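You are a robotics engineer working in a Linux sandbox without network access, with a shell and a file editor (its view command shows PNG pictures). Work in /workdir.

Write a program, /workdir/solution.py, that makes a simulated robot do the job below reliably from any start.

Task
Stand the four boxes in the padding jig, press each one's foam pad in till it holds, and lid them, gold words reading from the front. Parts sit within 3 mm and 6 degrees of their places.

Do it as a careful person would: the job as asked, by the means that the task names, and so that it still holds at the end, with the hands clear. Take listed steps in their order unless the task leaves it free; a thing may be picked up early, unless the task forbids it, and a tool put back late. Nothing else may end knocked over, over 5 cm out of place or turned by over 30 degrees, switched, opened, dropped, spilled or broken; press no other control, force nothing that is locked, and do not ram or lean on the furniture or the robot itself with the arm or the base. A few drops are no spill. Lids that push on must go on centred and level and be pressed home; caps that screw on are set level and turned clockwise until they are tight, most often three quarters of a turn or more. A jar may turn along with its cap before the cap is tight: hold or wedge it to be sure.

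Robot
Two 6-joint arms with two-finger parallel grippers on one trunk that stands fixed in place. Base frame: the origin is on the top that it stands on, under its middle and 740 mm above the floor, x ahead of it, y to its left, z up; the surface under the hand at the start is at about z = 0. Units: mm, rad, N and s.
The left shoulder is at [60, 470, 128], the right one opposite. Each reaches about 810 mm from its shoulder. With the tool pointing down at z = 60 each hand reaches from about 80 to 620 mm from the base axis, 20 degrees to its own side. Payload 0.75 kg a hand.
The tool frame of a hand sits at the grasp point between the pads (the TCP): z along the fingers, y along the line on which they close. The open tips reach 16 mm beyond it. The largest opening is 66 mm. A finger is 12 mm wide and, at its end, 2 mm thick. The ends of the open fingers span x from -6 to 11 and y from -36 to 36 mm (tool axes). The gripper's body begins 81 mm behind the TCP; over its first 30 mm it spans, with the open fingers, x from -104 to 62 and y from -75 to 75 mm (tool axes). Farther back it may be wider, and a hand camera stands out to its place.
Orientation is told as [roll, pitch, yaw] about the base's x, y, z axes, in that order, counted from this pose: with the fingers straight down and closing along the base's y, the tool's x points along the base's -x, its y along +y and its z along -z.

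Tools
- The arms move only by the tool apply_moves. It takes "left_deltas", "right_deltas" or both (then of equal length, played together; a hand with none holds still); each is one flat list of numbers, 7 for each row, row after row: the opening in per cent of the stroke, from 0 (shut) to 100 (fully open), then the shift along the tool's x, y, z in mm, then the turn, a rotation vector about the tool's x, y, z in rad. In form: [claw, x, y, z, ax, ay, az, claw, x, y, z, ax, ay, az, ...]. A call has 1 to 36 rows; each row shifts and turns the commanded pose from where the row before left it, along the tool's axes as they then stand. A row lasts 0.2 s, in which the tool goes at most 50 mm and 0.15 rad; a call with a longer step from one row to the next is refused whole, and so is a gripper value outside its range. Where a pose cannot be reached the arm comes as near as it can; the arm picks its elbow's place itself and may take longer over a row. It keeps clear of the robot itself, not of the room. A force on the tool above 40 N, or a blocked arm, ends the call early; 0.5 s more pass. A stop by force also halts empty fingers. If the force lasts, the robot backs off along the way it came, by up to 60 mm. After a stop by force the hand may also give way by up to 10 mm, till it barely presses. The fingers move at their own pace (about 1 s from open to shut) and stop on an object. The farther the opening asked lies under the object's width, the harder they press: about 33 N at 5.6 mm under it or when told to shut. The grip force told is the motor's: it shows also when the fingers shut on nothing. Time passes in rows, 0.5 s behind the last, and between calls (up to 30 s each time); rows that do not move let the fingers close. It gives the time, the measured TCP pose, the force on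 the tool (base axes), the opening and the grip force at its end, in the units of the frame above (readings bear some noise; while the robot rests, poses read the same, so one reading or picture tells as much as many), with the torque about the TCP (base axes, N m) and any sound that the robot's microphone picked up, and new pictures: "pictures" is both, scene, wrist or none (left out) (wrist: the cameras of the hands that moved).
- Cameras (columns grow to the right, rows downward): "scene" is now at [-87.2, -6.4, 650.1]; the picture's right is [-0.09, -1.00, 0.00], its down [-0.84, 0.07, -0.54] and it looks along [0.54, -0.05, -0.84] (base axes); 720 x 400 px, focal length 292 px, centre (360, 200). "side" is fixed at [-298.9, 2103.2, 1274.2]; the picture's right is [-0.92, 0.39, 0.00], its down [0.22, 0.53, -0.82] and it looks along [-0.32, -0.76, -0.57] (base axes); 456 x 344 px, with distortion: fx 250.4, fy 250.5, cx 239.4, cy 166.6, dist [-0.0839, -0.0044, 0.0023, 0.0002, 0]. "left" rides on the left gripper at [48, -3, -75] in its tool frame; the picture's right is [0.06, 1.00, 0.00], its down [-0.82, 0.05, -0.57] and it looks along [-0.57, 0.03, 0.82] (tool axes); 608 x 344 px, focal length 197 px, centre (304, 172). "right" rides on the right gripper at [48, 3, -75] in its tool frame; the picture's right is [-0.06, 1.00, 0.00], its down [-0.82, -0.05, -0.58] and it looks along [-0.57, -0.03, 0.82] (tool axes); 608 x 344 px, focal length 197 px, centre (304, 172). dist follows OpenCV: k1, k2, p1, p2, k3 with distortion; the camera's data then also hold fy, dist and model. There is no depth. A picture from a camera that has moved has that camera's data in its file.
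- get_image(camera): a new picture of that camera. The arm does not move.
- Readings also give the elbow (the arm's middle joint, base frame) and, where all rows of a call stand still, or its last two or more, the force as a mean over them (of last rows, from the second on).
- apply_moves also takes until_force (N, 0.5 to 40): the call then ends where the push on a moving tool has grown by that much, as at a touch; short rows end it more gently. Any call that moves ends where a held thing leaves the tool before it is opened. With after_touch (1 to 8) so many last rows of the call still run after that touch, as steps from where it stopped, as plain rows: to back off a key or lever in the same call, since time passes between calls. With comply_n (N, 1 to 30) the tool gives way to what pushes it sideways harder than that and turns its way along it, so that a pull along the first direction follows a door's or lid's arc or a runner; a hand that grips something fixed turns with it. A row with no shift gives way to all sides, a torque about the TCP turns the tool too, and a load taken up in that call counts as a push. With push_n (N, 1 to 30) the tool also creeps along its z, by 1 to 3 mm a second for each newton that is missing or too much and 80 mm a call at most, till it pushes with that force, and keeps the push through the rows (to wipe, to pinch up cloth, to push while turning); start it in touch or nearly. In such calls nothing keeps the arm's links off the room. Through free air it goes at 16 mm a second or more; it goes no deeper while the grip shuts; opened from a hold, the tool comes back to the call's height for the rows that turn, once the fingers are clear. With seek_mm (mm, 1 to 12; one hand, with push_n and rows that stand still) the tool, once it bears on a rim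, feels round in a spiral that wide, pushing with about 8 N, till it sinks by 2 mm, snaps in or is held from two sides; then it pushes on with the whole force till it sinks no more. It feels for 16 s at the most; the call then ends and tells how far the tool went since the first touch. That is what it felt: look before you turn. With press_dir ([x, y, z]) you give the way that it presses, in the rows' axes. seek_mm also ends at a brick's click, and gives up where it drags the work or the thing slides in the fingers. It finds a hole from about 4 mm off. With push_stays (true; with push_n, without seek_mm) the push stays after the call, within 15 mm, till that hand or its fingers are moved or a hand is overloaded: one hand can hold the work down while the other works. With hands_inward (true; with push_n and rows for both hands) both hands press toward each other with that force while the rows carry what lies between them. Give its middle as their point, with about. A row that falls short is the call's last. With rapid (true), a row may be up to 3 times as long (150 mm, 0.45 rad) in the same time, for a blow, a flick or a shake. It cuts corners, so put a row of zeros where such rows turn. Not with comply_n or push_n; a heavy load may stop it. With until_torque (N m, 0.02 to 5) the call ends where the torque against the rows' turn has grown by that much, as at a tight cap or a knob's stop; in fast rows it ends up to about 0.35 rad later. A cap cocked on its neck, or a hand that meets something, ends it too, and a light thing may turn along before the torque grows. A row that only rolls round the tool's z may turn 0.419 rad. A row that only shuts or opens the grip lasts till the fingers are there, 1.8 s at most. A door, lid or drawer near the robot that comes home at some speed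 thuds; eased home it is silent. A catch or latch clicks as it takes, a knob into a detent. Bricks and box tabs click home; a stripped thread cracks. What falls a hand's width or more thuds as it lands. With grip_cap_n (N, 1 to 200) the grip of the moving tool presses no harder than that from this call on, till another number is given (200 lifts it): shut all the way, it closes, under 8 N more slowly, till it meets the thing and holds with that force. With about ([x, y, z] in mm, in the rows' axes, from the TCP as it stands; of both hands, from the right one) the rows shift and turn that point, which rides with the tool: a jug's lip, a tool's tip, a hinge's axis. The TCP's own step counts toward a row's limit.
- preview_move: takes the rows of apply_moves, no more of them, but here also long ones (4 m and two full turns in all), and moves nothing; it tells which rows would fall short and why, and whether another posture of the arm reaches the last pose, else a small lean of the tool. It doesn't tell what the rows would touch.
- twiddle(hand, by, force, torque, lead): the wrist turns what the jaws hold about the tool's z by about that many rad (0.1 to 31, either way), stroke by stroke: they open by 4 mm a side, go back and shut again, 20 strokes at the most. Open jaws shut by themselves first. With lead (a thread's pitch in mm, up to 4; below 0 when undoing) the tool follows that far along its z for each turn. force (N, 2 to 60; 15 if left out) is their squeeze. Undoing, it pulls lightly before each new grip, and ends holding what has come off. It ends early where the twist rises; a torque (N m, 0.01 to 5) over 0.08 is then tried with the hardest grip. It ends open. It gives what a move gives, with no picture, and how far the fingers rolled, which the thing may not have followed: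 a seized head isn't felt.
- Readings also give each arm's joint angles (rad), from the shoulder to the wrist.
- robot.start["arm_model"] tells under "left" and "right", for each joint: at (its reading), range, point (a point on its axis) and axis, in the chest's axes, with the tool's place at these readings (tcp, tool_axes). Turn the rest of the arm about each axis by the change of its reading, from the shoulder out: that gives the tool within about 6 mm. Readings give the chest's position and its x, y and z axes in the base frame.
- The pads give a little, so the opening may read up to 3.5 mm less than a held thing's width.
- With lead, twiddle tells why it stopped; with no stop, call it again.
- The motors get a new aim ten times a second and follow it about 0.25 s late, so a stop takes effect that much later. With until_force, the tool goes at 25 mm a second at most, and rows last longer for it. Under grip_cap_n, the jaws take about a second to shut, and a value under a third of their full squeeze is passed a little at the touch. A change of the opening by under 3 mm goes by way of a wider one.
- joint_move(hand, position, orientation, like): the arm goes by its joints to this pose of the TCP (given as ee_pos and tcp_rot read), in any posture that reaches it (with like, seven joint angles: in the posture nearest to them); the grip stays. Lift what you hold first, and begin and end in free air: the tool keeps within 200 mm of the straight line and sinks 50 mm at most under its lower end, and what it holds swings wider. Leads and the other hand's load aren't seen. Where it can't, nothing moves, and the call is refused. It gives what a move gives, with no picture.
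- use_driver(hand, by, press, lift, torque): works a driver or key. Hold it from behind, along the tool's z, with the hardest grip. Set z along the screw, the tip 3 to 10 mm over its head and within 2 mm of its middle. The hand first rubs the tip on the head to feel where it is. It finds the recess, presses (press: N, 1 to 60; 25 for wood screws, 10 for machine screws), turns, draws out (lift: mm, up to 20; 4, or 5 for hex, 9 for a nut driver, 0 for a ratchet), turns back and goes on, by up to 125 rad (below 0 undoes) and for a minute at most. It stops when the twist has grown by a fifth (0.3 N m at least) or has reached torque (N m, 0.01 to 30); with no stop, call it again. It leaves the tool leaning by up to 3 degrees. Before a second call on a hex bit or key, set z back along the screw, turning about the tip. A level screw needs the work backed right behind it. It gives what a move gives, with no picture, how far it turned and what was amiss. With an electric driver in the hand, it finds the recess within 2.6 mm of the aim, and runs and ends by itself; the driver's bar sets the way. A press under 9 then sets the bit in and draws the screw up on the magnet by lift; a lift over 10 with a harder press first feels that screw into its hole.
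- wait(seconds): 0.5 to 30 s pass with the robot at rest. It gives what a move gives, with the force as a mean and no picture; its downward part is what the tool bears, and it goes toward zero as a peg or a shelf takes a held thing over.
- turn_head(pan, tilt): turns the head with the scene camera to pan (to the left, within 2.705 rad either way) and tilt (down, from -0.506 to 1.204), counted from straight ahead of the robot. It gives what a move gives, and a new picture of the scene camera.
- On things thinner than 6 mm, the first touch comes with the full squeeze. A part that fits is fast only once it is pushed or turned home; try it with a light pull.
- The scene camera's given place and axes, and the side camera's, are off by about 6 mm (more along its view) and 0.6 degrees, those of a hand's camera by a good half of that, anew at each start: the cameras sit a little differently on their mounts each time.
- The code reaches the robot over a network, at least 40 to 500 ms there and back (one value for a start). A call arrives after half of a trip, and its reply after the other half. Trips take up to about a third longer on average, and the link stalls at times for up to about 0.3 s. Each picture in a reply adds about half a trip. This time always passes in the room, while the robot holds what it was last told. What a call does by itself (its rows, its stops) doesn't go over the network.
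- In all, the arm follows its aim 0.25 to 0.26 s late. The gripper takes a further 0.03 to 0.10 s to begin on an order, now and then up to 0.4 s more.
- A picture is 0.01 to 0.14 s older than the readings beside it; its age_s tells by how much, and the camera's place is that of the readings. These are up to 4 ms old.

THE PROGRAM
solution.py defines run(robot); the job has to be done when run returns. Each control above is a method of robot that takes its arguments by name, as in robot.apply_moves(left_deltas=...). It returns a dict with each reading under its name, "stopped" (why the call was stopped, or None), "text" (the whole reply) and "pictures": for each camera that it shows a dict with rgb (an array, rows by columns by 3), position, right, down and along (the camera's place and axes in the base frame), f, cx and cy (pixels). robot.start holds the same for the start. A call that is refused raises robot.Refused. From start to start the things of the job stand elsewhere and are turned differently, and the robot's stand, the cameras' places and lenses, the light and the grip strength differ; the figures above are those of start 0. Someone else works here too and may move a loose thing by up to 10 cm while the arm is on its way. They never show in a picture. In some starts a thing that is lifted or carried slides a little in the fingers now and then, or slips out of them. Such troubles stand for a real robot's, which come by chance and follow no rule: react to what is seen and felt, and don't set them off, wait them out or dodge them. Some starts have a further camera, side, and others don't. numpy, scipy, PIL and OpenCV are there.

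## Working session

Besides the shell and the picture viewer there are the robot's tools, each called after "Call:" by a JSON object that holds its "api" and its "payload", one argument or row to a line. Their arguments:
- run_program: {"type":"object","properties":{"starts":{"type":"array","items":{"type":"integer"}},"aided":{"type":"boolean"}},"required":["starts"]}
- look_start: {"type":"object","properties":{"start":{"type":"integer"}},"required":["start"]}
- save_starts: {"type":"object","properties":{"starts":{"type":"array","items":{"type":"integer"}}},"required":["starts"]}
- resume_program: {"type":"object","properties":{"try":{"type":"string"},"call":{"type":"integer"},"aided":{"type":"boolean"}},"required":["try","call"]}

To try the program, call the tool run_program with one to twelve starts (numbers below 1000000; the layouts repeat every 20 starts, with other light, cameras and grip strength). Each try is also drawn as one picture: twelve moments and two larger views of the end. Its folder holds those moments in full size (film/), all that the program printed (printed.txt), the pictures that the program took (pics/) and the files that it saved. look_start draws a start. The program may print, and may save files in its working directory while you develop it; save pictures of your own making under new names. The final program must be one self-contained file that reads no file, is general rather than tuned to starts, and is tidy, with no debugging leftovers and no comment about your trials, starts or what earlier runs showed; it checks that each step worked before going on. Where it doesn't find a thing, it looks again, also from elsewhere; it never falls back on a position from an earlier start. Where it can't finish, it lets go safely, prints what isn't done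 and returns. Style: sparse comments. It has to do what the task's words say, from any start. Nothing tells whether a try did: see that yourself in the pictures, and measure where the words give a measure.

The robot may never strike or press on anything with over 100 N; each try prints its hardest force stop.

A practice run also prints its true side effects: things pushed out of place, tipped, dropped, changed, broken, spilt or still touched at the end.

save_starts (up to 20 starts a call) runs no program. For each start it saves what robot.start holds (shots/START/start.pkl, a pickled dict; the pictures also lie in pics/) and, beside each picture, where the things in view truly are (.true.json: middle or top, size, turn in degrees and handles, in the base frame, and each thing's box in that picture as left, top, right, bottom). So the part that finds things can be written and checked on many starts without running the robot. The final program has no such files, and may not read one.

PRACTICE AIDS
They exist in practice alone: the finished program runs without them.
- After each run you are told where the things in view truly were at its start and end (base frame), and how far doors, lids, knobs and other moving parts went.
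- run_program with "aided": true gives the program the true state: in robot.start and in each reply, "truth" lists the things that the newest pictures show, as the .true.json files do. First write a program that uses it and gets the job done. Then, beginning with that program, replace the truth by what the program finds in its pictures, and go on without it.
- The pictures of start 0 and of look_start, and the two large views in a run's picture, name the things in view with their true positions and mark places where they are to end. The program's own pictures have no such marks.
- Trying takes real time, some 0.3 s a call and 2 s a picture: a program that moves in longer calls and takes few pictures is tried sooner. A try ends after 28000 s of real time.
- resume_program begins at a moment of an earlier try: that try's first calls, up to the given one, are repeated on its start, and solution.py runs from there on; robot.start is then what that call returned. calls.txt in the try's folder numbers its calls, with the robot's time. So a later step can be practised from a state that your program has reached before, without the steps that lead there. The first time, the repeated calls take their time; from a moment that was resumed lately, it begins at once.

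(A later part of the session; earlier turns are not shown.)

```bash
cd /workdir && cat dev/p1_base.py dev/p2_vision.py
```

```text
"""Stands four jewellery boxes in their jig, presses in the pads and puts on the lids."""
from contextlib import suppress
from itertools import product

import cv2
import numpy as np
from scipy.spatial.transform import Rotation

X, Y, Z = np.eye(3)
DEG = np.pi / 180
DOWN = np.diag([-1.0, 1.0, -1.0])

# Width, length, height. A lid's words stand upright toward its +y.
SIZES = {
    ('ring', 'box'): (50, 50, 34), ('earring', 'box'): (50, 80, 28),
    ('ring', 'pad'): (45, 45, 18), ('earring', 'pad'): (45, 75, 16),
    ('ring', 'lid'): (55.3, 55.3, 20), ('earring', 'lid'): (55.3, 85.3, 16),
    ('', 'jig'): (190, 194.2, 17),
}
POCKETS = [('earring', -45, 39.5), ('earring', 45, 39.5), ('ring', -45, -52.3), ('ring', 45, -52.3)]
POCKET_PLAY = 4.3
POCKET_DEPTH = 8.0
WALL = 2.0


def unit(v):
    return v / np.linalg.norm(v, axis=-1, keepdims=True)


def turn(vector):
    return cv2.Rodrigues(np.asarray(vector, float))[0]


def turn_of(R):
    return Rotation.from_matrix(R).as_rotvec()


def frame(R=np.eye(3), p=(0, 0, 0)):
    T = np.eye(4)
    T[:3, :3], T[:3, 3] = R, p
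    return T


def inv(T):
    return frame(T[:3, :3].T, -T[:3, :3].T @ T[:3, 3])


def carry(T, points):
    return np.asarray(points, float) @ T[:3, :3].T + T[:3, 3]


def shifted(T, d):
    return frame(T[:3, :3], T[:3, 3] + d)


def nudged(T, step):
    return frame(turn(step[3:]) @ T[:3, :3], T[:3, 3] + step[:3])


def gap(A, B):
    """The shift and the turn that take A to B."""
    return np.r_[B[:3, 3] - A[:3, 3], turn_of(B[:3, :3] @ A[:3, :3].T)]


def ramp(v, a, b):
    return np.clip((v - a) / (b - a), 0, 1)


def wrap(angle, period=2 * np.pi):
    return (angle + period / 2) % period - period / 2


# ---------------------------------------------------------------- models

RED, WOOD, DARK, GREY = range(4)
CORNERS = np.array([[x, y, z] for x in (-1, 1) for y in (-1, 1) for z in (-1, 1)], float)


def edge_points(a, b, face1, face2, pocket=False, spacing=2.0):
    """Rows of: point, tangent, the normals of the two faces that meet there, pocket flag."""
    length = np.linalg.norm(b - a)
    t = np.linspace(1.5, length - 1.5, max(2, int(length / spacing))) / length
    rest = np.r_[(b - a) / length, face1, face2, pocket]
    return np.c_[a + t[:, None] * (b - a), np.tile(rest, (len(t), 1))]


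def rim_points(centre, half, up, pocket=False):
    rows = []
    for across, along in ((X, Y), (Y, X)):
        for s in (-1, 1):
            mid = centre + s * across * (across[:2] @ half)
            reach = along * (along[:2] @ half)
            rows.append(edge_points(mid - reach, mid + reach, up, -s * across, pocket))
    return rows


class Part:
    def __init__(self, style, kind, pose):
        self.style, self.kind, self.key, self.pose = style, kind, (style, kind), pose
        self.size = np.array(SIZES[self.key], float)
        self.half = h = self.size / 2
        self.colour = {'pad': DARK, 'jig': WOOD}.get(kind, RED)
        self.mouth = {'box': 1, 'lid': -1}.get(kind, 0)
        self.spread, self.basis = np.zeros(6), np.eye(3)
        self.held = self.astray = False
        self.shown = self.found = self.known = 0.0
        self.slack, self.checked = 3.0, False
        rows = []
        for i in range(3):
            e, f, g = np.roll(np.eye(3), -i, 0)
            for s in (-1, 1):
                for t in (-1, 1):
                    mid = (s * f + t * g) * h
                    rows.append(edge_points(mid - e * h, mid + e * h, s * f, t * g))
        self.solids, self.hollows = [(np.zeros(3), h)], []
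        if self.mouth:
            self.hollows = [(self.mouth * Z * h, h[:2] - WALL)]
            self.solids = [(n * (h - WALL / 2), h + abs(n) * (WALL / 2 - h))
                           for n in (X, -X, Y, -Y, -self.mouth * Z)]
        if kind == 'jig':
            self.hollows = [(np.array([x, y, h[2]]), np.add(SIZES[name, 'box'][:2], POCKET_PLAY) / 2)
                            for name, x, y in POCKETS]
        for centre, opening in self.hollows:
            rows += rim_points(centre, opening, Z * np.sign(centre[2]), kind == 'jig')
        self.edges = np.vstack(rows)

    def __str__(self):
        return f'{self.style} {self.kind}'.strip()

    @property
    def p(self):
        return self.pose[:3, 3]

    @property
    def R(self):
        return self.pose[:3, :3]

    @property
    def upright(self):
        return self.R[2, 2] > 0.8

    @property
    def up(self):
        """The normal of the face that lies on top."""
        k = np.argmax(abs(self.R[2]))
        return self.R[:, k] * np.sign(self.R[2, k])

    def corners(self):
        return carry(self.pose, CORNERS * self.half)

    def distance(self, points):
        d = abs(carry(inv(self.pose), points)) - self.half
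        return np.linalg.norm(np.maximum(d, 0), axis=1) + np.minimum(d.max(1), 0)

    def hides(self, eye, points, grow):
        back = inv(self.pose)
        o = carry(back, eye)
        d = carry(back, points) - o
        d[abs(d) < 1e-9] = 1e-9
        hidden = np.zeros(len(points), bool)
        for centre, half in self.solids:
            a, b = (centre - half - grow - o) / d, (centre + half + grow - o) / d
            near, far = np.minimum(a, b).max(1), np.maximum(a, b).min(1)
            hidden |= (near < far) & (near > 0) & (near < 1)
        return hidden


class Fingers(Part):
    """The sharp edges of the open fingers, in the tool frame."""

    def __init__(self, pose, width):
        super().__init__('ring', 'pad', pose)
        self.solids, rows = [], []
        for s in (-1, 1):
            for a, b, out in (((9.7, 2, 12), (17.3, 17.8, -25), X), ((-2.7, -0.2, 8), (-19.3, 4.2, -40), -X)):
                a, b = (np.add(p, Y * width / 2) * (1, s, 1) for p in (a, b))
                sight = unit(np.array([48, 0, -75]) - a)
                out = unit(np.cross(sight, b - a)) * np.sign(np.cross(sight, b - a) @ (out + out[0] * s * Y))
                rows.append(edge_points(a, b, out + 0.5 * sight, out - 0.5 * sight))
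        self.edges = np.vstack(rows)


# ---------------------------------------------------------------- pictures

def sample(image, uv):
    uv = np.asarray(uv, np.float32) - np.float32(0.5)
    return cv2.remap(image, uv[..., 0], uv[..., 1], cv2.INTER_LINEAR, borderMode=cv2.BORDER_REPLICATE)


def colour_classes(rgb):
    """How red, how wooden (or golden) and how dark each pixel is."""
    r, g, b = cv2.split(rgb)
    red = ramp((r - g) / (r + g + 10), 0.2, 0.34) * ramp(r - g, 10, 22)
    wood = ramp((g - b) / (g + b + 10), 0.07, 0.13) * ramp(g - b, 8, 16) * ramp(r - g, -6, 4) * (1 - red)
    dark = ramp(np.maximum(np.maximum(r, g), b), 85, 55) * (1 - red) * (1 - wood)
    return cv2.merge([red, wood, dark])


class View:
    def __init__(self, picture):
        rgb = picture['rgb'].astype(np.float32)
        few = rgb[::4, ::4].reshape(-1, 3)
        top = few.max(1)
        grey = few[(top > 75) & (top < 240) & (few.min(1) > 0.74 * top)]
        if len(grey) > 200:
            tone = np.median(grey, 0)
            rgb = rgb * np.clip(150 / tone.mean(), 0.7, 1.4) * (tone.mean() / tone) ** 0.8
        self.rgb = rgb.astype(np.float32)
        self.classes = colour_classes(cv2.GaussianBlur(self.rgb, (0, 0), 0.5))
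        r, g, b = cv2.split(self.rgb)
        self.gold = ramp((g - b) / (r + 20), 0.04, 0.22) * ramp(r - b, 25, 50)
        self.f = picture['f']
        self.centre = np.array([picture['cx'], picture['cy']])
        self.shape = rgb.shape[:2]
        axes = np.stack([picture['right'], picture['down'], picture['along']], 1)
        self.pose = frame(Rotation.from_matrix(axes).as_matrix(), picture['position'])
        self.blind = np.zeros(self.shape, np.uint8)

    @property
    def eye(self):
        return self.pose[:3, 3]

    def project(self, points):
        c = (np.asarray(points, float) - self.eye) @ self.pose[:3, :3]
        return self.f * c[..., :2] / np.maximum(c[..., 2:], 1) + self.centre

    def rays(self, uv):
        xy = (np.asarray(uv, float) - self.centre) / self.f
        return np.concatenate([xy, np.ones_like(xy[..., :1])], -1) @ self.pose[:3, :3].T

    def on_plane(self, uv, z):
        d = self.rays(uv)
        return self.eye + d * (z - self.eye[2]) / np.minimum(d[..., 2:], -1e-3)

    def open_at(self, uv, margin=3):
        h, w = self.shape
        inside = (uv > margin).all(1) & (uv < (w - margin, h - margin)).all(1)
        u, v = np.clip(uv, 0, (w - 1, h - 1)).astype(int).T
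        return inside & (self.blind[v, u] == 0)

    def move(self, pose, parts):
        for part in parts:
            if part.held:
                part.pose = pose @ inv(self.pose) @ part.pose
        self.pose = pose


class Outline:
    """The points on a part's edges that a view should show, with their normals in the picture."""

    def __init__(self, view, part, others):
        e = part.edges
        points = carry(part.pose, e[:, :3])
        tangent, f1, f2 = (e[:, i:i + 3] @ part.R.T for i in (3, 6, 9))
        to_eye = unit(view.eye - points)
        c1, c2 = (f1 * to_eye).sum(1), (f2 * to_eye).sum(1)
        pocket = e[:, 12] > 0
        crease = (c1 > 0) & (c2 > 0) & ~pocket
        uv = view.project(points)
        keep = ((c1 > 0) | (c2 > 0)) & view.open_at(uv) & ((points - view.eye) @ view.pose[:3, 2] > 20)
        scale = view.f / np.linalg.norm(view.eye - points, axis=1)
        keep &= ~crease | (np.minimum(c1, c2) * part.size.min() * scale > 5)
        if part.mouth:
            on_rim = (e[:, 2] * part.mouth > part.half[2] - 0.1)
            keep &= ~(crease & on_rim)
        if pocket.any():
            keep &= ~pocket | (scale > 0.6)
        along = view.project(points + tangent) - uv
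        normal = unit(along + 1e-9)[:, ::-1] * (1, -1)
        inward = view.project(points - np.where(((c1 > c2) | pocket)[:, None], f2, f1)) - uv
        normal *= np.where((inward * normal).sum(1) > 0, -1, 1)[:, None]
        index = np.flatnonzero(keep)
        for other in [part] + [o for o in others if o is not part]:
            if len(index) and not (other.kind == 'jig' and (other is part or part.held)):
                near_points = points[index] + to_eye[index] * (0.3 if other is part else 2.5)
                hidden = other.hides(view.eye, near_points, -0.1 if other is part else 1.2)
                if other is not part and other.colour == part.colour:
                    beyond = view.eye + 2000 * view.rays(uv[index] + 1.5 * normal[index])
                    hidden |= other.hides(view.eye, beyond, 1.0) & ~crease[index]
                index = index[~hidden]
        self.part, self.local, self.uv, self.normal = part, e[index, :3], uv[index], normal[index]
        self.pocket, self.crease = pocket[index], crease[index]
        self.weight = np.minimum(1, np.linalg.norm(along[index], axis=1) * 2 / 3)
        # A face that is seen at a grazing angle mirrors the room and loses its colour.
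        self.plain = self.weight * ~self.crease * ~self.pocket * ramp(np.maximum(c1, c2)[index], 0.05, 0.3)
        self.along = unit(along[index] + 1e-9)
        self.faint = False

    def search(self, view, reach):
        """For each point the nearest fitting edge along the normal: its offset and its quality.

        Also notes the edges that confirm the pose though they are too faint to guide it.
        """
        k = np.arange(-reach - 4, reach + 4.01, 0.5)
        line = self.uv[:, None] + k[None, :, None] * self.normal[:, None]
        rgb = sum(sample(view.rgb, line + s * self.along[:, None]) for s in (-1, 0, 1)) / 3
        classes = sample(view.classes, line)
        own = classes[..., self.part.colour]
        n = len(k)

        def at(a, px):
            return a[:, 8 + int(2 * px):n - 8 + int(2 * px)]

        light = rgb.sum(2) + 20
        step = at(light, -1) / at(light, 1) - 1
        if not self.part.held:
            shadow = (self.part.colour == DARK) & (step[:, n // 2 - 8] < -0.24)
            self.faint = (own[:, n // 2 - 3] > 0.7) & (shadow | (own[:, n // 2 + 3] < 0.3))
        both = at(own, -2) * at(own, 2)
        contrast = np.linalg.norm(at(rgb, -1.5) - at(rgb, 1.5), axis=2)
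        fit = np.maximum(at(own, -1), at(own, -2)) * (1 - at(own, 2)) * ramp(contrast, 10, 30)
        if self.part.colour == WOOD:
            fit = fit * (1 - at(classes[..., RED], 2)) * (1 - at(classes[..., DARK], 2))
        even = ramp(abs(at(light, -1.5) / at(light, -4) - 1), 0.2, 0.06)
        fit = np.where(self.pocket[:, None], both * ramp(step, 0.03, 0.16) * even, fit)
        fit = np.where(self.crease[:, None], both * ramp(abs(step), 0.06, 0.3), fit)
        slope = np.linalg.norm(at(rgb, -0.5) - at(rgb, 0.5), axis=2)
        offsets = k[8:-8]
        merit = fit * np.sqrt(slope) * np.exp(-0.5 * (offsets / reach) ** 2)
        best = merit.argmax(1)
        row = np.arange(len(best))
        window = best[:, None] + 8 + np.arange(-4, 5)
        profile = rgb[row[:, None], window]
        change = (np.diff(profile, axis=1) * (profile[:, -2] - profile[:, 1])[:, None]).sum(2)
        change = np.maximum(change - 0.25 * change.max(1, keepdims=True), 0) + 1e-9
        fine = change @ np.arange(-1.75, 1.8, 0.5) / change.sum(1)
        quality = fit[row, best] * np.where(self.crease, 0.3, np.where(self.pocket, 0.6, 1))
        return offsets[best] + fine, quality


def shift_scores(view, outlines, reach, stride):
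    """How well the outlines match the colours for each shift of the picture."""
    steps = np.arange(-reach, reach + 0.1, stride)
    shifts = np.stack(np.meshgrid(steps, steps), -1).reshape(-1, 2)
    score = np.zeros(len(shifts))
    for o in outlines:
        use = np.flatnonzero(~o.pocket & ~o.crease)[::2]
        if len(use):
            mask = np.ascontiguousarray(view.classes[..., o.part.colour]) * (view.blind == 0)
            uv, n = o.uv[use, None] + shifts, max(1.5, stride) * o.normal[use, None]
            score += o.weight[use] @ np.maximum(sample(mask, uv - n) - sample(mask, uv + n), -0.3)
    return shifts, score


def aim_view(view, parts, reach):
    """Turns the view till the standing parts roughly lie on their colours."""
    start, best = view.pose, (-np.inf, view.pose)
    for yaw in (0, -2.5 * DEG, 2.5 * DEG):
        view.move(nudged(start, np.r_[0, 0, 0, 0, 0, yaw]), parts)
        shifts, score = shift_scores(view, [Outline(view, p, parts) for p in parts if not p.held], reach, 2)
        score *= 1 - 0.15 * (shifts ** 2).sum(1) / reach ** 2 - abs(yaw)
        du, dv = shifts[score.argmax()] / view.f / 1.15
        if score.max() > best[0]:
            best = score.max(), view.pose @ frame(turn([dv, -du, 0]))
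    view.move(best[1], parts)


def fit_edges(view, parts, spread, reaches=(6, 4, 2.5, 2), only=None):
    """Fits the view's pose (within spread) and those of the parts (within theirs) to the edges.

    Leaves in each part how much of its outline was looked for, and the share that was found.
    """
    used = parts if only is None else only
    prior = np.concatenate([spread] + [p.spread for p in used])
    free = prior > 0
    moved = np.zeros(len(prior))
    for reach in reaches:
        found = []
        for i, part in enumerate(used):
            o = Outline(view, part, parts)
            part.shown, part.found = 0.0, 0.0
            if len(o.uv) > 3:
                offset, quality = o.search(view, reach)
                found.append((i, o, o.uv + offset[:, None] * o.normal, quality))
        for _ in range(3):
            H = np.diag(1 / np.maximum(prior, 1e-6) ** 2)
            g = -H @ moved
            for i, o, target, quality in found:
                part = o.part
                points = carry(part.pose, o.local)
                c = (points - view.eye) @ view.pose[:3, :3]
                miss = ((target - view.project(points)) * o.normal).sum(1)
                a = np.c_[o.normal, -(o.normal * c[:, :2]).sum(1) / c[:, 2]] * view.f / c[:, 2:]
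                a = a @ view.pose[:3, :3].T
                J = np.c_[-a, -np.cross(points - view.eye, a), a @ part.basis,
                          np.cross(points - part.p, a) @ part.basis]
                J[:, :6] *= not part.held
                w = o.weight * quality / (1 + (miss / (0.3 * reach)) ** 2) ** 2
                where = np.r_[0:6, 6 * i + 6:6 * i + 12]
                H[np.ix_(where, where)] += (J.T * w) @ J
                g[where] += (J.T * w) @ miss
                part.shown = o.plain.sum()
                part.found = o.plain @ ((abs(miss) < 1.2) & (quality > 0.3) | o.faint) / max(part.shown, 1e-6)
            step = np.zeros(len(prior))
            step[free] = np.linalg.solve(H[np.ix_(free, free)], g[free])
            moved += step
            for i, part in enumerate(used):
                part.pose = nudged(part.pose, (step[6 * i + 6:6 * i + 12].reshape(2, 3) @ part.basis.T).ravel())
            view.move(nudged(view.pose, step[:6]), parts)
```

```bash
cd /workdir && cat dev/p4_find.py
```

```text
# ---------------------------------------------------------------- finding things

LINING_DEPTH = 12.0
BENCH = ((55, 600), (-530, 530))
ON_BENCH = np.array([1, 1, 0, 0, 0, 0.017])
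ANY_WAY = np.array([1, 1, 1, 0.03, 0.03, 0.03])


def rests(style, kind):
    """The ways a part can lie: its tilt, and the yaw after which it looks the same."""
    flat = np.pi / 2 if style == 'ring' else np.pi
    ways = [(np.eye(3), flat)]
    if kind != 'pad':
        ways.append((turn(Y * np.pi), flat))
    ways.append((turn(Y * np.pi / 2), np.pi if kind == 'pad' else 2 * np.pi))
    if (style, kind) == ('earring', 'box'):
        ways.append((turn(X * np.pi / 2), 2 * np.pi))
    return ways


def lying(part, R, xy):
    return frame(R, (xy[0], xy[1], abs(R[2]) @ part.half))


def fill(view, points, origin, size, fine=3):
    image = np.zeros((size[1] * fine, size[0] * fine), np.uint8)
    uv = np.clip(((view.project(points) - origin) * fine - 0.5) * 8, -1e6, 1e6)
    cv2.fillConvexPoly(image, cv2.convexHull(uv.astype(np.int32)), 255, cv2.LINE_8, 3)
    return image


def sketch(view, part, origin, size):
    """The part's silhouette in a window of the picture, and where in it its own colour shows."""
    whole = own = fill(view, part.corners(), origin, size)
    if part.kind == 'box' and carry(inv(part.pose), view.eye)[2] > part.half[2]:
        square = CORNERS[::2] * np.r_[part.half[:2] - WALL, 0]
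        rim, lining = (fill(view, carry(part.pose, square + Z * (part.half[2] - depth)), origin, size)
                       for depth in (0, LINING_DEPTH))
        face = fill(view, part.corners()[CORNERS[:, 2] > 0], origin, size)
        own = np.where(face, 150, whole).astype(np.uint8) & ~(rim & lining)
    return [cv2.resize(m, tuple(size), interpolation=cv2.INTER_AREA).astype(np.float32) / 255 for m in (whole, own)]


def window(image, origin, size):
    shift = np.float32([[1, 0, -origin[0]], [0, 1, -origin[1]]])
    return cv2.warpAffine(image, shift, tuple(size), flags=cv2.INTER_NEAREST)


def box_round(uv, margin):
    origin = np.floor(uv.min(0) - margin).astype(int)
    return origin, (np.ceil(uv.max(0) + margin).astype(int) - origin).tolist()


def read_marks(view, part):
    """How well a lid's print, or a pad's slit or holes, fit for each way the part may be turned."""
    x, y = np.meshgrid(np.arange(-21, 21.1, 0.5), np.arange(-21, 21.1, 0.5))
    if part.kind == 'lid':
        mark, shifts = (np.hypot(x, y - 10.5) < 5.5) | ((abs(x) < 15) & (abs(y + 6.5) < 3.5)), [0]
    elif part.style == 'ring':
        mark, shifts = (abs(x) < 13) & (abs(y) < 1.6), [0, -2, 2]
    else:
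        mark, shifts = np.hypot(abs(x) - 11, abs(y) - 18) < 2, [0, -2, 2, -4, 4]
    scores = []
    for quarter, shift in product(range(0, 4, 1 if part.style == 'ring' else 2), shifts):
        pose = part.pose @ frame(turn(Z * quarter * np.pi / 2))
        uv = view.project(carry(pose, np.stack([x, y + shift, 0 * x + part.half[2]], -1)))
        shown = view.open_at(uv.reshape(-1, 2), 0).reshape(x.shape)
        if part.kind == 'lid':
            seen = sample(view.gold, uv)
        else:
            light = soften(sample(view.rgb, uv).mean(2))
            seen = 1 - light / cv2.morphologyEx(light + 1e-3, cv2.MORPH_CLOSE, np.ones((13, 13)))
        fits = (shown & mark).sum() > 0.4 * mark.sum()
        scores.append((np.corrcoef(seen[shown] + 1e-9 * x[shown], mark[shown])[0, 1] if fits else 0, pose))
    return max(scores, key=lambda s: s[0])


def shows_top(view, part):
    """Whether a level part lies the right way up; turns a lid or a pad as its marks tell."""
    if part.kind == 'box':
        points = carry(part.pose, CORNERS[::2] * (9, 9, 0)) + Z * part.half[2]
        return sample(view.classes, view.project(points)[None])[..., RED].mean() < 0.4
    if part.upright:
        fit, part.pose = read_marks(view, part)
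        print(f'marks {part} {fit:.2f}')  # dev
        return fit > 0.35
    return False


def soften(image):
    return cv2.GaussianBlur(image, (0, 0), 0.7)


def likeness(view, part, shown, usable):
    """How much of its colour in the picture the part explains, and how much it should."""
    origin, size = box_round(view.project(part.corners()), 4)
    whole, own = sketch(view, part, origin, size)
    own = soften(own)
    seen, usable = window(shown, origin, size), window(usable, origin, size)
    halo = cv2.dilate(whole, np.ones((5, 5))) * (1 - own) ** 2
    if own.sum() < 0.75 * whole.sum():
        own *= np.clip((usable * own * seen).sum() / ((usable * own ** 2).sum() + 1e-6), 0.7, 1.3)
    score = (usable * (own * (2 * seen - own) - 0.3 * halo * seen ** 2)).sum()
    if part.colour == RED:
        pixel = np.linalg.norm(part.p - view.eye) / view.f
        gold = (window(view.gold, origin, size) * cv2.erode(whole, np.ones((5, 5)))).sum() * pixel ** 2
        if (gold > 30) != (part.kind == 'lid' and part.R[2, 2] > 0.9):
            score *= 0.6
    return score, (usable * own ** 2).sum() + 1e-6


def best_part(view, shown, usable, blob, kinds, others):
    """The part that best explains a blob of colour, or None."""
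    uv = np.argwhere(blob)[:, ::-1] + 0.5
    middle = view.on_plane(uv.mean(0), 15)
    guesses = []
    for style, kind in kinds:
        part = Part(style, kind, np.eye(4))
        for tilt, period in rests(style, kind):
            tries = []
            for yaw in np.arange(0, period - 0.01, 10 * DEG):
                part.pose = lying(part, turn(Z * yaw) @ tilt, middle)
                origin, size = box_round(view.project(part.corners()), 3)
                whole, own = sketch(view, part, origin, size)
                own = soften(own)
                corner, span = box_round(uv, np.array(size) * 0.6)
                halo = cv2.dilate(whole, np.ones((5, 5))) * (1 - own) ** 2
                seen, use = window(shown, corner, span), window(usable, corner, span)
                score = (cv2.matchTemplate(seen * use, 2 * own - 0.3 * halo, cv2.TM_CCORR)
                         - cv2.matchTemplate(use, own ** 2, cv2.TM_CCORR))
                _, top, _, place = cv2.minMaxLoc(score)
                xy = view.on_plane(view.project(part.p) + corner + place - origin, part.p[2])
                tries.append((top, style, kind, lying(part, part.R, xy)))
            guesses += sorted(tries, key=lambda g: -g[0])[:3 if period > 4 else 1]
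    best, top = None, max(g[0] for g in guesses)
    for score, style, kind, pose in guesses:
        if score > max(0.6 * top, 0):
            part = Part(style, kind, pose)
            part.spread = np.array([6, 6, 0, 0, 0, 0.15])
            rough = likeness(view, part, shown, usable)
            fit_edges(view, others + [part], np.zeros(6), (3, 2), [part])
            score, area = likeness(view, part, shown, usable)
            if score < 0.9 * rough[0]:
                part.pose, (score, area) = pose, rough
            part.match = score / area
            part.score = score * (1 if part.R[2, 2] > 0.9 or kind == 'box' else 0.85)
            if best is None or part.score > best.score:
                best = part
    return best


def recentre(view, part, parts):
    """Seeks a part on the bench a little beside its supposed place; a box may also lie on another face."""
    found, start, camera = part.found, part.pose, view.pose
    fits = []
    for axis in (0 * X, X, Y, Z)[:4 if part.kind == 'box' else 1]:
        part.pose, view.pose = lying(part, start[:3, :3] @ turn(axis * np.pi / 2), start[:3, 3]), camera
        shifts, score = shift_scores(view, [Outline(view, part, parts)], 80, 2)
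        middle = frame(part.R, view.on_plane(view.project(part.p) + shifts[score.argmax()], part.p[2]))
        for offset in (0 * X, 4 * X, -4 * X, 4 * Y, -4 * Y):
            part.pose, part.spread, view.pose = shifted(middle, offset), 8 * ON_BENCH, camera
            fit_edges(view, parts, np.r_[3 * Z, 0, 0, 0], (6, 4, 3, 2) if offset.any() else (12, 8, 5, 3, 2), [part])
            fits.append((part.found - 0.1 * axis.any(), part.pose, view.pose))
    part.found, part.pose, view.pose = max(fits, key=lambda fit: fit[0])
    if part.found < max(found + 0.05, 0.75):
        stayed = np.linalg.norm(part.p - start[:3, 3]) < 2.5
        part.found, part.pose, view.pose = found if stayed or found > 0.7 else 0.0, start, camera


def cocked(view, part, parts):
    """Whether a part that should be level fits its picture clearly better with one edge raised."""
    level, found, tilted = part.pose, part.found, 0.0
    for axis in (X, -X, Y, -Y):
        part.pose, part.spread = nudged(level, np.r_[3 * Z, 8 * DEG * axis]), 3 * ANY_WAY
        fit_edges(view, parts, np.zeros(6), (6, 4, 3, 2, 2), [part])
        tilted = max(tilted, part.found * (part.R[2, 2] < np.cos(4 * DEG)))
    part.pose, part.found = level, found
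    return tilted > found + 0.14


def pixels(view):
    h, w = view.shape
    return np.stack(np.meshgrid(np.arange(w) + 0.5, np.arange(h) + 0.5), -1)


def bench_mask(view):
    p = view.on_plane(pixels(view), 10)
    (x0, x1), (y0, y1) = BENCH
    return p, (p[..., 0] > x0) & (p[..., 0] < x1) & (p[..., 1] > y0) & (p[..., 1] < y1) & (view.blind == 0)


def blobs(mask):
    _, labels, stats, _ = cv2.connectedComponentsWithStats(mask.astype(np.uint8))
    return [labels == i for i in 1 + np.argsort(-stats[1:, cv2.CC_STAT_AREA])[:8]]


def find_jig(view):
    """The square wooden plate, or None."""
    ground, bench = bench_mask(view)
    wood = ((view.classes[..., WOOD] > 0.5) & bench).astype(np.uint8)
    for blob in blobs(cv2.morphologyEx(wood, cv2.MORPH_OPEN, np.ones((3, 3)))):
        centre, sides, angle = cv2.minAreaRect(ground[blob][:, :2].astype(np.float32))
        if 165 < min(sides) and max(sides) < 235:
            jig = Part('', 'jig', np.eye(4))
            jig.pose = lying(jig, turn(Z * (wrap(angle * DEG, np.pi / 2) - np.pi / 2)), centre)
            jig.spread = np.array([10, 10, 0, 0, 0, 0.1])
            fit_edges(view, [jig], np.zeros(6), (5, 3, 2))
            if jig.found > 0.5:
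                return jig
    return None


class Leaflet:
    """The sheet that leans behind the jig: a wedge, with x from its foot backward."""
    HALF_WIDTH, HEIGHT, DEPTH, LEAN = 210, 265, 195, 0.5

    def __init__(self, pose):
        self.pose = pose

    def corners(self):
        return carry(self.pose, [(x, s * (self.HALF_WIDTH + 8), z) for s in (-1, 1) for x, z in
                                 ((-3, 0), (self.HEIGHT * self.LEAN, self.HEIGHT + 15), (self.DEPTH, 0))])

    def distance(self, points):
        x, y, z = carry(inv(self.pose), points).T
        return np.max([(z * self.LEAN - x) * 0.9, abs(y) - self.HALF_WIDTH, z - self.HEIGHT, x - self.DEPTH], 0)


def find_leaflet(view):
    """Looks for the pale sheet's outline."""
    light = soften(view.rgb.min(2))
    w, h, lean = Leaflet.HALF_WIDTH, Leaflet.HEIGHT, Leaflet.LEAN
    up = unit(np.array([lean, 0, 1]))
    rim = [(Y * y, up) for y in np.linspace(15 - w, w - 15, 16)]
    rim += [(np.array([z * lean, s * w, z]), -s * Y) for s in (-1, 1) for z in np.linspace(10, h - 10, 12)]
    points, inward = np.array(rim).transpose(1, 0, 2)
    places = np.stack(np.meshgrid(np.arange(380, 600, 4.0), np.arange(-300, 300, 5.0), [0]), -1).reshape(-1, 1, 3)
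    best = 0.4, None
    for yaw in np.arange(-20, 20.1, 2) * DEG:
        R = turn(Z * yaw)
        inner, outer = (sample(light, view.project(places + (points + s * inward) @ R.T)) for s in (5, -7))
        score = np.clip((inner - outer) / 25, -1, 1).mean(1)
        if score.max() > best[0]:
            best = score.max(), Leaflet(frame(R, places[score.argmax(), 0]))
    return best[1]


def find_parts(view, known, leaflet):
    """The boxes, lids and pads that lie on the bench in a view, besides the known ones."""
    ground, bench = bench_mask(view)
    h, w = view.shape
    r, g, b = cv2.split(view.rgb)
    red = ramp((r - g) / (r + g + 10), 0.03, 0.42) * ramp((g - b) / (abs(r - g) + 1), 0.8, 0.3)
    red = np.maximum(red, np.minimum(cv2.morphologyEx(red, cv2.MORPH_CLOSE, np.ones((7, 7))), 3 * view.gold))
    usable = (view.blind == 0).astype(np.float32)
    if leaflet:
        bench &= fill(view, leaflet.corners(), (0, 0), (w, h), 1) == 0
    for part in known:
        if part.kind != 'jig':
            usable *= 1 - sketch(view, part, (0, 0), (w, h))[0]
    found = []
    for shown, names in ((red, ('box', 'lid')), (view.classes[..., DARK], ('pad',))):
        kinds = [key for key in SIZES if key[1] in names]
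        shown = soften(shown)
        left = (shown > 0.2) & bench
        while True:
            left &= cv2.erode(usable, np.ones((3, 3))) > 0.7
            blob = next(iter(blobs(left)), None)
            if blob is None or blob.sum() < 60:
                break
            part = None
            if np.ptp(ground[blob], axis=0).max() < 280:
                part = best_part(view, shown, usable, blob, kinds, known + found)
            before = left.sum()
            if part and part.match > 0.55 and (part.colour == RED or part.found > 0.6):
                found.append(part)
                usable *= 1 - sketch(view, part, (0, 0), (w, h))[0]
                left &= usable > 0.7
            if left.sum() == before:
                left[blob] = False
    return found


def cast(part, R, p, eye, rays):
    """For each of some poses and each ray: how far off the ray meets the part, and which colour it meets."""
    half = part.half.astype(np.float32)[:, None, None]
    o = np.einsum('kji,kj->ik', R, eye - p).astype(np.float32)[..., None]
    d = R.transpose(2, 0, 1).astype(np.float32) @ rays.T.astype(np.float32) + np.float32(1e-9)
    middle, extent = -o / d, half / abs(d)
    near, far = (middle - extent).max(0), (middle + extent).min(0)
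    x, y, z = o + near * d
    hollow = np.zeros(near.shape, bool)
    for centre, opening in part.hollows:
        hollow |= (abs(x - centre[0]) < opening[0]) & (abs(y - centre[1]) < opening[1]) & (z * centre[2] > 0)
    lining = hollow & (o[2] + far * d[2] < half[2] - LINING_DEPTH) & (part.kind == 'box')
    return np.where((near < far) & (near > 0), np.where(hollow, far, near), np.inf), np.where(lining, GREY, part.colour)


class Surplus:
    """How much better each colour fits the pixels of a view than what the known things would show."""

    def __init__(self, view, known, leaflet):
        self.view, self.rays = view, unit(view.rays(pixels(view)))
        self.depth, colour = np.full(view.shape, 2000.0), np.full(view.shape, GREY)
        for part in known:
            near = cv2.dilate(fill(view, part.corners(), (0, 0), view.shape[::-1], 1), np.ones((3, 3))) > 0
            depth, shown = cast(part, part.R[None], part.p[None], view.eye, self.rays[near])
            colour[near] = np.where(depth[0] < self.depth[near], shown[0], colour[near])
            self.depth[near] = np.minimum(depth[0], self.depth[near])
        seen = view.classes.copy()
        red = cv2.morphologyEx(seen[..., RED], cv2.MORPH_CLOSE, np.ones((15, 15)))
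        gold = np.minimum(red, seen[..., WOOD]) * (cv2.blur(seen[..., RED], (25, 25)) > 0.55)
        seen += gold[..., None] * (1, -1, 0)
        seen = np.dstack([seen, 1 - seen.sum(2)])
        ground, usable = bench_mask(view)
        if leaflet:
            usable &= carry(inv(leaflet.pose), ground)[..., 0] < 0
        self.gain = (seen - np.take_along_axis(seen, colour[..., None], 2)) * usable[..., None]

    def near(self, points, colour, radius=10):
        """The mean gain of a colour round each of some points."""
        scale = self.view.f / np.linalg.norm(points.mean(0) - self.view.eye)
        image = cv2.GaussianBlur(self.gain[..., colour].astype(np.float32), (0, 0), radius * scale)
        uv = self.view.project(points)
        return sample(image, uv[None])[0] * self.view.open_at(uv, 0)

    def rater(self, part, place):
        """A function that tells which area (mm2) poses of a part near a place would explain."""
        way = place - self.view.eye
        scale = self.view.f / np.linalg.norm(way)
        stride = max(1, int(4 * scale))
        rays, gain, depth = (a[::stride, ::stride] for a in (self.rays, self.gain, self.depth))
        use = (np.linalg.norm(np.cross(rays, way), axis=2) < np.linalg.norm(part.half) + 25) & gain.any(2)
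        rays, depth = rays[use], depth[use]
        gain = gain[use] * (rays @ self.view.pose[:3, 2:3]) ** 3 * (stride / scale) ** 2

        def rate(R, p):
            near, colour = cast(part, R, p, self.view.eye, rays)
            return ((near < depth) * np.where(colour == GREY, gain[:, GREY], gain[:, part.colour])).sum(1)

        return rate


def find_stray(key, surpluses, known, place):
    """Looks for a part in any attitude near a place, in views from several sides."""
    part, random = Part(*key, np.eye(4)), np.random.default_rng(0)
    grid = np.array(list(product(range(-120, 121, 8), range(-120, 121, 8), range(10, 75, 8)))) + place * (1, 1, 0)
    place = grid[sum(surplus.near(grid, part.colour) for surplus in surpluses).argmax()]
    raters = [surplus.rater(part, place) for surplus in surpluses]

    def rate(R, p):
        sunk = (abs(R[:, 2]) @ part.half - p[:, 2]).clip(0)
        return np.concatenate([sum(rater(R[i:i + 100], p[i:i + 100]) for rater in raters)
                               for i in range(0, len(p), 100)]) - 40 * sunk

    flips = Rotation.create_group('O').as_matrix()
    R, p = Rotation.random(3000, random).as_matrix(), place + random.normal(0, 9, (3000, 3))
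    for i, size in enumerate(np.geomspace(5, 0.5, 18)):
        best = np.argsort(-rate(R, p))[:int(6 + 60 * 0.8 ** i)]
        steps = random.normal(0, size, (len(best), 30, 6)) * (np.arange(30) > 0)[:, None]
        tries = Rotation.from_rotvec(steps[..., 3:].reshape(-1, 3) / 25).as_matrix() @ np.repeat(R[best], 30, 0)
        tries[1::6] = tries[1::6] @ random.choice(flips, len(tries) // 6)
        places = (p[best, None] + steps[..., :3]).reshape(-1, 3)
        fittest = rate(tries, places).reshape(-1, 30).argmax(1) + 30 * np.arange(len(best))
        R, p = tries[fittest], places[fittest]
    best = rate(R, p).argmax()
    flip = turn(Y * np.pi * (part.kind != 'box' and R[best, 2, 2] < 0))
    part.pose, part.spread, part.astray = frame(R[best] @ flip, p[best]), ANY_WAY, True
    found = shown = 0
    for surplus in surpluses * 2:
        fit_edges(surplus.view, known + [part], np.zeros(6), (4, 2.5), [part])
        found, shown = found + part.found * part.shown, shown + part.shown
    part.score = rate(part.R[None], part.p[None])[0] / len(surpluses)
    part.found = found / max(shown, 1)
    return part
```

```bash
cd /workdir && cat dev/p6_bench.py dev/p9_run.py
```

```text
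# ---------------------------------------------------------------- the bench

HEAD_POSES = [(0, 1.05), (0.3, 1.15), (-0.3, 1.15), (0, 0.9)]
PARK = np.array([230, 450, 260])
IN_HAND = np.array([0, 0.5, 0, 0.008, 0, 0.015])
CREEPING = np.array([1, 0, 1, 0, 0.012, 0])
SLIPPING = np.array([3, 0, 3, 0, 0.12, 0])
SLIDES = [(0, 0, 0), (0, 0, 0), (0, 3, 0), (0, 6, 0), (3.5, 2, 0), (-3.5, 2, 0), (0, 2, 12), (0, 2, -12),
          (7, 2, 0), (-7, 2, 0), (0, 2, 24), (0, 2, -24)]


def squared(grip):
    """The nearest pose in which a part lies flat between the fingers."""
    across = grip[:3, np.argmax(abs(grip[1, :3]))]
    return frame(turn(np.cross(across * np.sign(across[1]), Y)) @ grip[:3, :3], grip[:3, 3] * (1, 0, 1))


class Bench:
    """What is known of the things, and the moves that keep clear of them."""

    def __init__(self, robot):
        self.robot = robot
        self.hands = [Hand(robot, side) for side in ('left', 'right')]
        self.jig = self.leaflet = None
        self.loose, self.filled = [], {}
        self.setbacks = 0

    @property
    def placed(self):
        return [part for (pocket, _), part in self.filled.items() if (pocket, 'box') in self.filled]

    @property
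    def things(self):
        return ([self.jig] if self.jig else []) + self.loose + self.placed

    def seat(self, pocket):
        style, x, y = pocket
        height = self.jig.half[2] - POCKET_DEPTH + SIZES[style, 'box'][2] / 2
        return self.jig.pose @ frame(p=(x, y, height))

    def clearance(self, points, but=()):
        gaps = [part.distance(points).min() for part in self.things if part not in but and not part.held]
        return min(gaps + [self.headroom(points)])

    def headroom(self, points):
        return self.leaflet.distance(points).min() if self.leaflet else np.inf

    def raised(self, hand, pose, toward):
        """The pose, lifted clear of what stands on the way to another."""
        hanging = CORNERS * hand.load.half if hand.load else np.zeros((0, 3))
        points = np.vstack([finger_points(hand.opening), BODY, carry(hand.grip, hanging)])
        way = np.linspace(pose[:3, 3], toward[:3, 3], 12) * (1, 1, 0)
        tops = [part.corners()[:, 2].max() for part in self.things if not part.held and part.distance(way).min() < 100]
        return shifted(pose, Z * max(0, max(tops + [20]) + 26 - carry(pose, points)[:, 2].min()))

    def travel(self, hand, goal, **options):
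        """Takes the hand to a pose: up, across and down."""
        self.make_way(hand)
        start, via = hand.pose, []
        if np.linalg.norm(gap(start, goal) * (1, 1, 0, 60, 60, 60)) > 15:
            a, b = self.raised(hand, start, goal), self.raised(hand, goal, start)
            ways = [[a, b]]
            for y, x in product((0, 100), (280, 220)):
                middle = (x, (a[1, 3] + b[1, 3]) / 2 + y * np.sign(hand.shoulder[1]), max(a[2, 3], b[2, 3], 110))
                ways.append([a, frame(a[:3, :3], middle), frame(b[:3, :3], middle), b])
            best = -np.inf
            for way in ways:
                room = min(min(self.headroom(carry(T, BODY)), hand.own_room(T))
                           for u, v in zip(way, way[1:]) for T in hand.route(u, v))
                if room > best + 3 and all(hand.ease(pose) >= 0 for pose in way[1:-1]):
                    best, via = room, way
                if best > 15:
                    break
            via = via[:-1] if b[2, 3] - goal[2, 3] < 12 else via
        hand.approach(goal, via, **options)

    def make_way(self, hand):
        for other in self.hands:
            if other is not hand and not other.parked and self.jig:
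                self.park(other)

    def park(self, hand, **options):
        goal = frame(DOWN, PARK * (1, np.sign(hand.shoulder[1]), 1))
        up = self.raised(hand, hand.pose, goal)
        back = frame(up[:3, :3], (np.clip(up[0, 3], 200, 300), goal[1, 3] * 0.6, max(up[2, 3], 170)))
        hand.approach(goal, [up, back], **options)
        hand.parked = True
        if hand.seen_from is not None:
            hand.seen_from = hand.pose

    def lacking(self, parts):
        """The kinds of which there are too few, if these are the loose parts."""
        keys = [part.key for part in parts + list(self.filled.values())]
        return [key for key in SIZES if key[0] for _ in range(2 - keys.count(key))]

    def survey(self):
        """Finds the parts that lie flat on the bench, with the head's camera. Gives the best view."""
        best = None
        for pan, tilt in HEAD_POSES:
            view = View(self.robot.turn_head(pan=pan, tilt=tilt)['pictures']['scene'])
            if self.jig:
                self.jig.spread = np.zeros(6)
                fit_edges(view, [self.jig], np.array([4, 4, 4, 0.004, 0.004, 0.004]), (4, 2.5, 2))
            self.jig = self.jig or find_jig(view)
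            self.leaflet = self.leaflet or find_leaflet(view)
            if self.jig is None:
                continue
            found, parts = find_parts(view, [self.jig] + self.placed, self.leaflet), []
            for part in sorted(found, key=lambda part: -part.match):
                depth = -min(other.distance(carry(part.pose, part.edges[:, :3])).min() for other in parts + [self.jig])
                if part.key in self.lacking(parts) and depth < 6:
                    parts.append(part)
            wrong = len(self.lacking(parts)) + len(found) - len(parts)
            if best is None or wrong < best[0]:
                best, self.loose = (wrong, view), parts
            if wrong == 0 and self.leaflet:
                break
        if best is None:
            raise Trouble('the jig was not found')
        return best[1]

    def get_bearings(self, hand):
        """Looks down on the jig from well above, where even a large error of the arm shows."""
        side = np.sign(hand.shoulder[1])
        hand.opening = STROKE
        for dx, dy, z in ((-80, 100, 160), (-60, 130, 130), (-90, 60, 200)):
            hand.seen_from, hand.error = None, np.zeros(9)
            place = np.array([self.jig.p[0] + dx, side * max(side * self.jig.p[1] + dy, 20), z])
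            self.travel(hand, frame(DOWN, place), pictures='wrist')
            if self.look(hand) and self.jig.found > 0.6:
                return
        raise Trouble(f'the {hand.side} camera does not see the jig')

    def follow_load(self, hand, view, parts):
        """Finds how the load lies in the fingers now: it may have slid or swung."""
        part, tool = hand.load, view.pose @ inv(hand.camera)
        part.basis, part.spread = tool[:3, :3], IN_HAND + part.slack * CREEPING
        start, fits = tool @ squared(hand.grip), []
        for i, (x, z, pitch) in enumerate(SLIDES):
            part.pose = tool @ frame(turn(Y * pitch * DEG), (x, 0, z)) @ inv(tool) @ start
            fit_edges(view, parts, np.zeros(6), (5, 3, 2, 2), [part])
            doubt = 0.04 * (i > 0) + 0.007 * np.linalg.norm(gap(start, part.pose) * (1, 1, 1, 45, 45, 45))
            fits.append((part.found - doubt, part.found, inv(tool) @ part.pose))
            _, part.found, grip = max(fits, key=lambda fit: fit[0])
            if part.found > (0.92 if part.slack > 1 else part.known - 0.08) or (i > 6 and part.found > 0.7):
                break
            part.spread = IN_HAND + SLIPPING
        if part.found > 0.5:
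            hand.grip, part.slack, part.known = grip, 1.0, part.found
        part.pose = tool @ hand.grip

    def register(self, hand, parts, moved):
        """Fits the hand's picture to the standing parts; tells what share of the jig and its contents it shows."""
        view = hand.view()
        for part in self.things:
            part.shown = part.found = 0.0
            freedom = 0.5 * ANY_WAY if part.astray else ON_BENCH * (part is not self.jig)
            part.basis, part.spread = np.eye(3), part.slack * freedom
        if moved > 60:
            aim_view(view, parts, 40 if moved == np.inf else 24)
        spread = np.clip(moved / 40, 1, 8) * np.array([1, 1, 1, 0.006, 0.006, 0.006])
        standing = [part for part in parts if not part.held]
        fit_edges(view, parts, spread, (10, 6, 4, 2.5, 2) if moved > 60 else (5, 3, 2, 2), standing)
        for (pocket, _), part in self.filled.items():
            part.found *= abs(part.p - self.seat(pocket)[:3, 3])[:2].max() < POCKET_PLAY
        shown, found = np.array([(part.shown, part.found) for part in [self.jig] + self.placed]).T
        return view, (shown @ found + 0.7 * 30) / (shown.sum() + 30)

    def look(self, hand):
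        """Fits the hand's pose, its load and the things near it to the hand's picture."""
        hand.fresh_picture()
        pose, error = hand.pose, hand.error
        moved = np.inf if hand.seen_from is None else np.linalg.norm(gap(hand.seen_from, pose) * (1, 1, 1, 99, 99, 99))
        parts = [part for part in self.things if np.linalg.norm(part.p - pose[:3, 3]) < 200 + pose[2, 3]
                 or part is self.jig]
        before = {part: part.pose for part in parts if not part.held}

        def attempt(start, moved):
            hand.set_error(start)
            for part, old in before.items():
                part.pose = old
            return self.register(hand, parts, moved)

        view, share = attempt(error, moved)
        if share < 0.55:
            first = share
            view, share = attempt(hand.trusted, np.inf)
            print(f'  second look {first:.2f} {share:.2f}')  # dev
            if share < max(first + 0.15, 0.55):
                view, share = attempt(error, moved)
        over_jig = self.jig.distance([pose[:3, 3] * (1, 1, 0)])[0] < 0
        sure = share > 0.4 * over_jig and sum(part.shown * part.found for part in before if part.found > 0.4) > 25
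        if hand.load:
            self.follow_load(hand, view, parts)
        if sure:
            hand.learn(view.pose @ inv(hand.camera))
        else:
            hand.set_error(error)
        if share > 0.8:
            hand.trusted = hand.error
        for part, old in before.items():
            if not sure or part.found < 0.6 or part.shown < (12 if part in self.placed else 25):
                part.pose = old
            elif part.shown > 50:
                part.slack = 0.4
        return view if sure else None


# ---------------------------------------------------------------- the job

PATIENCE = 9
MOST_STEPS = 50


class Job(Worker):
    def steps(self):
        pockets = sorted(POCKETS, key=lambda pocket: (pocket[0] != 'ring', self.seat(pocket)[1, 3]))
        return [(pocket, kind) for kind in ('box', 'pad', 'lid') for pocket in pockets
                if (pocket, kind) not in self.filled]

    def landed_in(self, part):
        """The pocket at which a dropped part has come to lie as if it had been put there."""
        for pocket, kind in self.steps():
            if part.key == (pocket[0], kind) and kind == self.steps()[0][1] and part.upright:
                home = carry(self.home(part, pocket), CORNERS * part.half)
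                apart = np.linalg.norm(part.corners()[:, None, :2] - home[:, :2], axis=2).min(1)
                if apart.max() < 5.5 and self.depth(part, pocket) > ENTERED[kind]:
                    return pocket
        return None

    def step(self):
        """Brings one more part into its place."""
        pocket, kind = self.steps()[0]
        parts = sorted((part for part in self.loose if part.key == (pocket[0], kind)),
                       key=lambda part: (not part.astray, part.p[1]))
        if not parts:
            raise Trouble(f'no {pocket[0]} {kind} was found')
        part = parts[0 if parts[0].astray else self.setbacks // 3 % len(parts)]
        landed = self.landed_in(part)
        if landed:
            pocket, hand = landed, self.nearest_hand(part.p)
            self.settle(part, pocket)
        elif part.astray and not any(self.in_reach(hand, part) for hand in self.hands):
            self.tuck(part)
            raise Trouble(f'the {part} was wedged', part)
        else:
            move = self.fetch(part, self.home(part, pocket))
            self.insert(move, pocket)
            hand = move.hand
            if kind != 'box' and np.linalg.norm(part.p[:2] - hand.shoulder[:2]) > 565:
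                hand = self.nearest_hand(part.p)
        try:
            if kind != 'box':
                self.press_home(hand, part, pocket)
            self.check(hand, part, pocket)
        except Trouble:
            del self.filled[pocket, kind]
            raise
        finally:
            hand.heard = ''
        print(f'The {part} is in its place.')

    def withdraw(self, hand):
        """Puts down what the hand holds and takes the hand out of the way."""
        if hand.load:
            hand.lift(15)
            move = next(self.shunts(hand.load, [hand], hand.load.p), None)
            if move:
                self.set_down(move, move.goal)
            else:
                hand.shift(-Z * hand.load.corners()[:, 2].min(), 12, until_force=7)
                hand.let_go()
        if not hand.parked:
            hand.set_opening(min(hand.width + 12, STROKE) if hand.width > 1 else 0)
            if not hand.lift(np.clip(125 - hand.pose[2, 3], 0, 90)) or hand.ease(hand.pose) < 0:
                hand.draw_in()
            hand.opening = STROKE
            self.park(hand)

    def hunt(self, key, overview, last_seen):
        """Seeks a part that may lie anyhow, where the head's camera shows colour that isn't explained."""
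        grid = np.array(list(product(range(90, 480, 8), range(-440, 441, 8), [25])), float)
        merit = Surplus(overview, self.things, self.leaflet).near(grid, Part(*key, np.eye(4)).colour)
        distance = np.linalg.norm((grid - last_seen)[:, :2], axis=1)
        merit += 0.1 * (distance < 8) - 0.002 * distance.clip(0, 200)
        searches = 0
        for _ in range(6):
            place = grid[merit.argmax()]
            merit[np.linalg.norm(grid - place, axis=1) < 70] = -np.inf
            views = list(self.look_round(place)) if searches < 2 else []
            if len(views) > 1:
                searches += 1
                part = find_stray(key, [Surplus(view, self.things, self.leaflet) for view in views], self.things, place)
                print('stray', part, part.p, part.R[2], part.score, part.found)  # dev
                if part.score > 350 and part.found > 0.55:
                    if part.up[2] > np.cos(4 * DEG) and part.corners()[:, 2].min() < 3:
                        level = turn(np.cross(part.up, Z)) @ part.R
                        part.pose, part.astray = lying(part, level, part.p), False
                    return part
        return self.sunken_pad(key[0]) if key[1] == 'pad' else None

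    def sunken_pad(self, style):
        """A pad that lies deep in a box which should be empty."""
        for pocket, kind in self.steps():
            if (pocket[0], kind) == (style, 'pad') and (pocket, 'box') in self.filled:
                pad = Part(style, kind, np.eye(4))
                pad.pose, pad.astray = self.home(pad, pocket), True
                top = carry(pad.pose, list(product(np.linspace(-0.9, 0.9, 9), repeat=2)) @ np.eye(2, 3) * pad.half)
                top += Z * pad.half[2]
                for view in self.look_round(pad.p):
                    uv = view.project(top)
                    uv = uv[view.open_at(uv) & ~self.host(pocket).hides(view.eye, top, 1.5)]
                    if len(uv) > 15 and sample(view.classes, uv[None])[..., DARK].mean() > 0.8:
                        return pad
        return None

    def review(self):
        """Looks over the jig; strikes off and returns what no longer sits in it."""
        tops = {pocket: (pocket, kind) for kind in ('box', 'lid') for pocket in POCKETS
                if self.filled.get((pocket, kind)) in self.placed}
        gone = []
        for side in (-1, 1):
            due = {step: self.filled[step] for pocket, step in tops.items() if pocket[1] * side > 0}
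            for _ in self.look_round(carry(self.jig.pose, (45 * side, 0, 0))) if due else ():
                due = {step: part for step, part in due.items() if part.found < 0.6 or part.shown < 25}
                if not due:
                    break
            gone += [self.filled.pop(step) for step in due]
        return gone

    def take_stock(self, doubted):
        """Finds out afresh where everything is."""
        for hand in self.hands:
            if hand.camera is None:
                hand.set_opening(STROKE, pictures='wrist')
                if not hand.calibrate():
                    self.park(hand)
                    hand.calibrate()
            self.withdraw(hand)
            if hand.camera is None:
                raise Trouble(f'the {hand.side} fingers were not seen')
        overview = self.survey()
        for hand in self.hands[::-1]:
            if hand.seen_from is None or self.setbacks % 3 == 2:
                self.get_bearings(hand)
        last_seen = doubted.p if doubted else self.jig.p
        if doubted and self.setbacks > 1:
            self.loose = [part for part in self.loose if np.linalg.norm(part.p - last_seen) > 20]
        for key in self.lacking(self.loose):
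            self.loose += filter(None, [self.hunt(key, overview, last_seen)])
        if doubted in self.placed or self.setbacks % 3 == 0 < self.setbacks:
            for part in self.review():
                self.loose += filter(None, [self.hunt(part.key, overview, part.p)])

    def work(self):
        unsure, doubted = True, None
        for _ in range(MOST_STEPS):
            try:
                if unsure:
                    self.take_stock(doubted)
                unsure, doubted = False, None
                if self.steps():
                    self.step()
                    self.setbacks = 0
                if not self.steps():
                    for part in self.review():
                        raise Trouble(f'the {part} is no longer in its place', part)
                    return
            except (Trouble, self.robot.Refused, ValueError, cv2.error) as trouble:
                print(f'Trouble: {trouble}.')
                unsure, doubted = True, getattr(trouble, 'part', None) or doubted
                self.setbacks += 1
                if self.setbacks > PATIENCE:
                    return

    def finish(self):
        for hand in self.hands * 2:
            with suppress(Trouble, self.robot.Refused):
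                self.withdraw(hand)
        undone = [f'{pocket[0]} {kind}' for kind in ('box', 'pad', 'lid') for pocket in POCKETS
                  if (pocket, kind) not in self.filled]
        print('Not in place: ' + ', '.join(undone) + '.' if undone else 'All four boxes are padded and lidded.')


def run(robot):
    job = Job(robot)
    job.work()
    job.finish()
```

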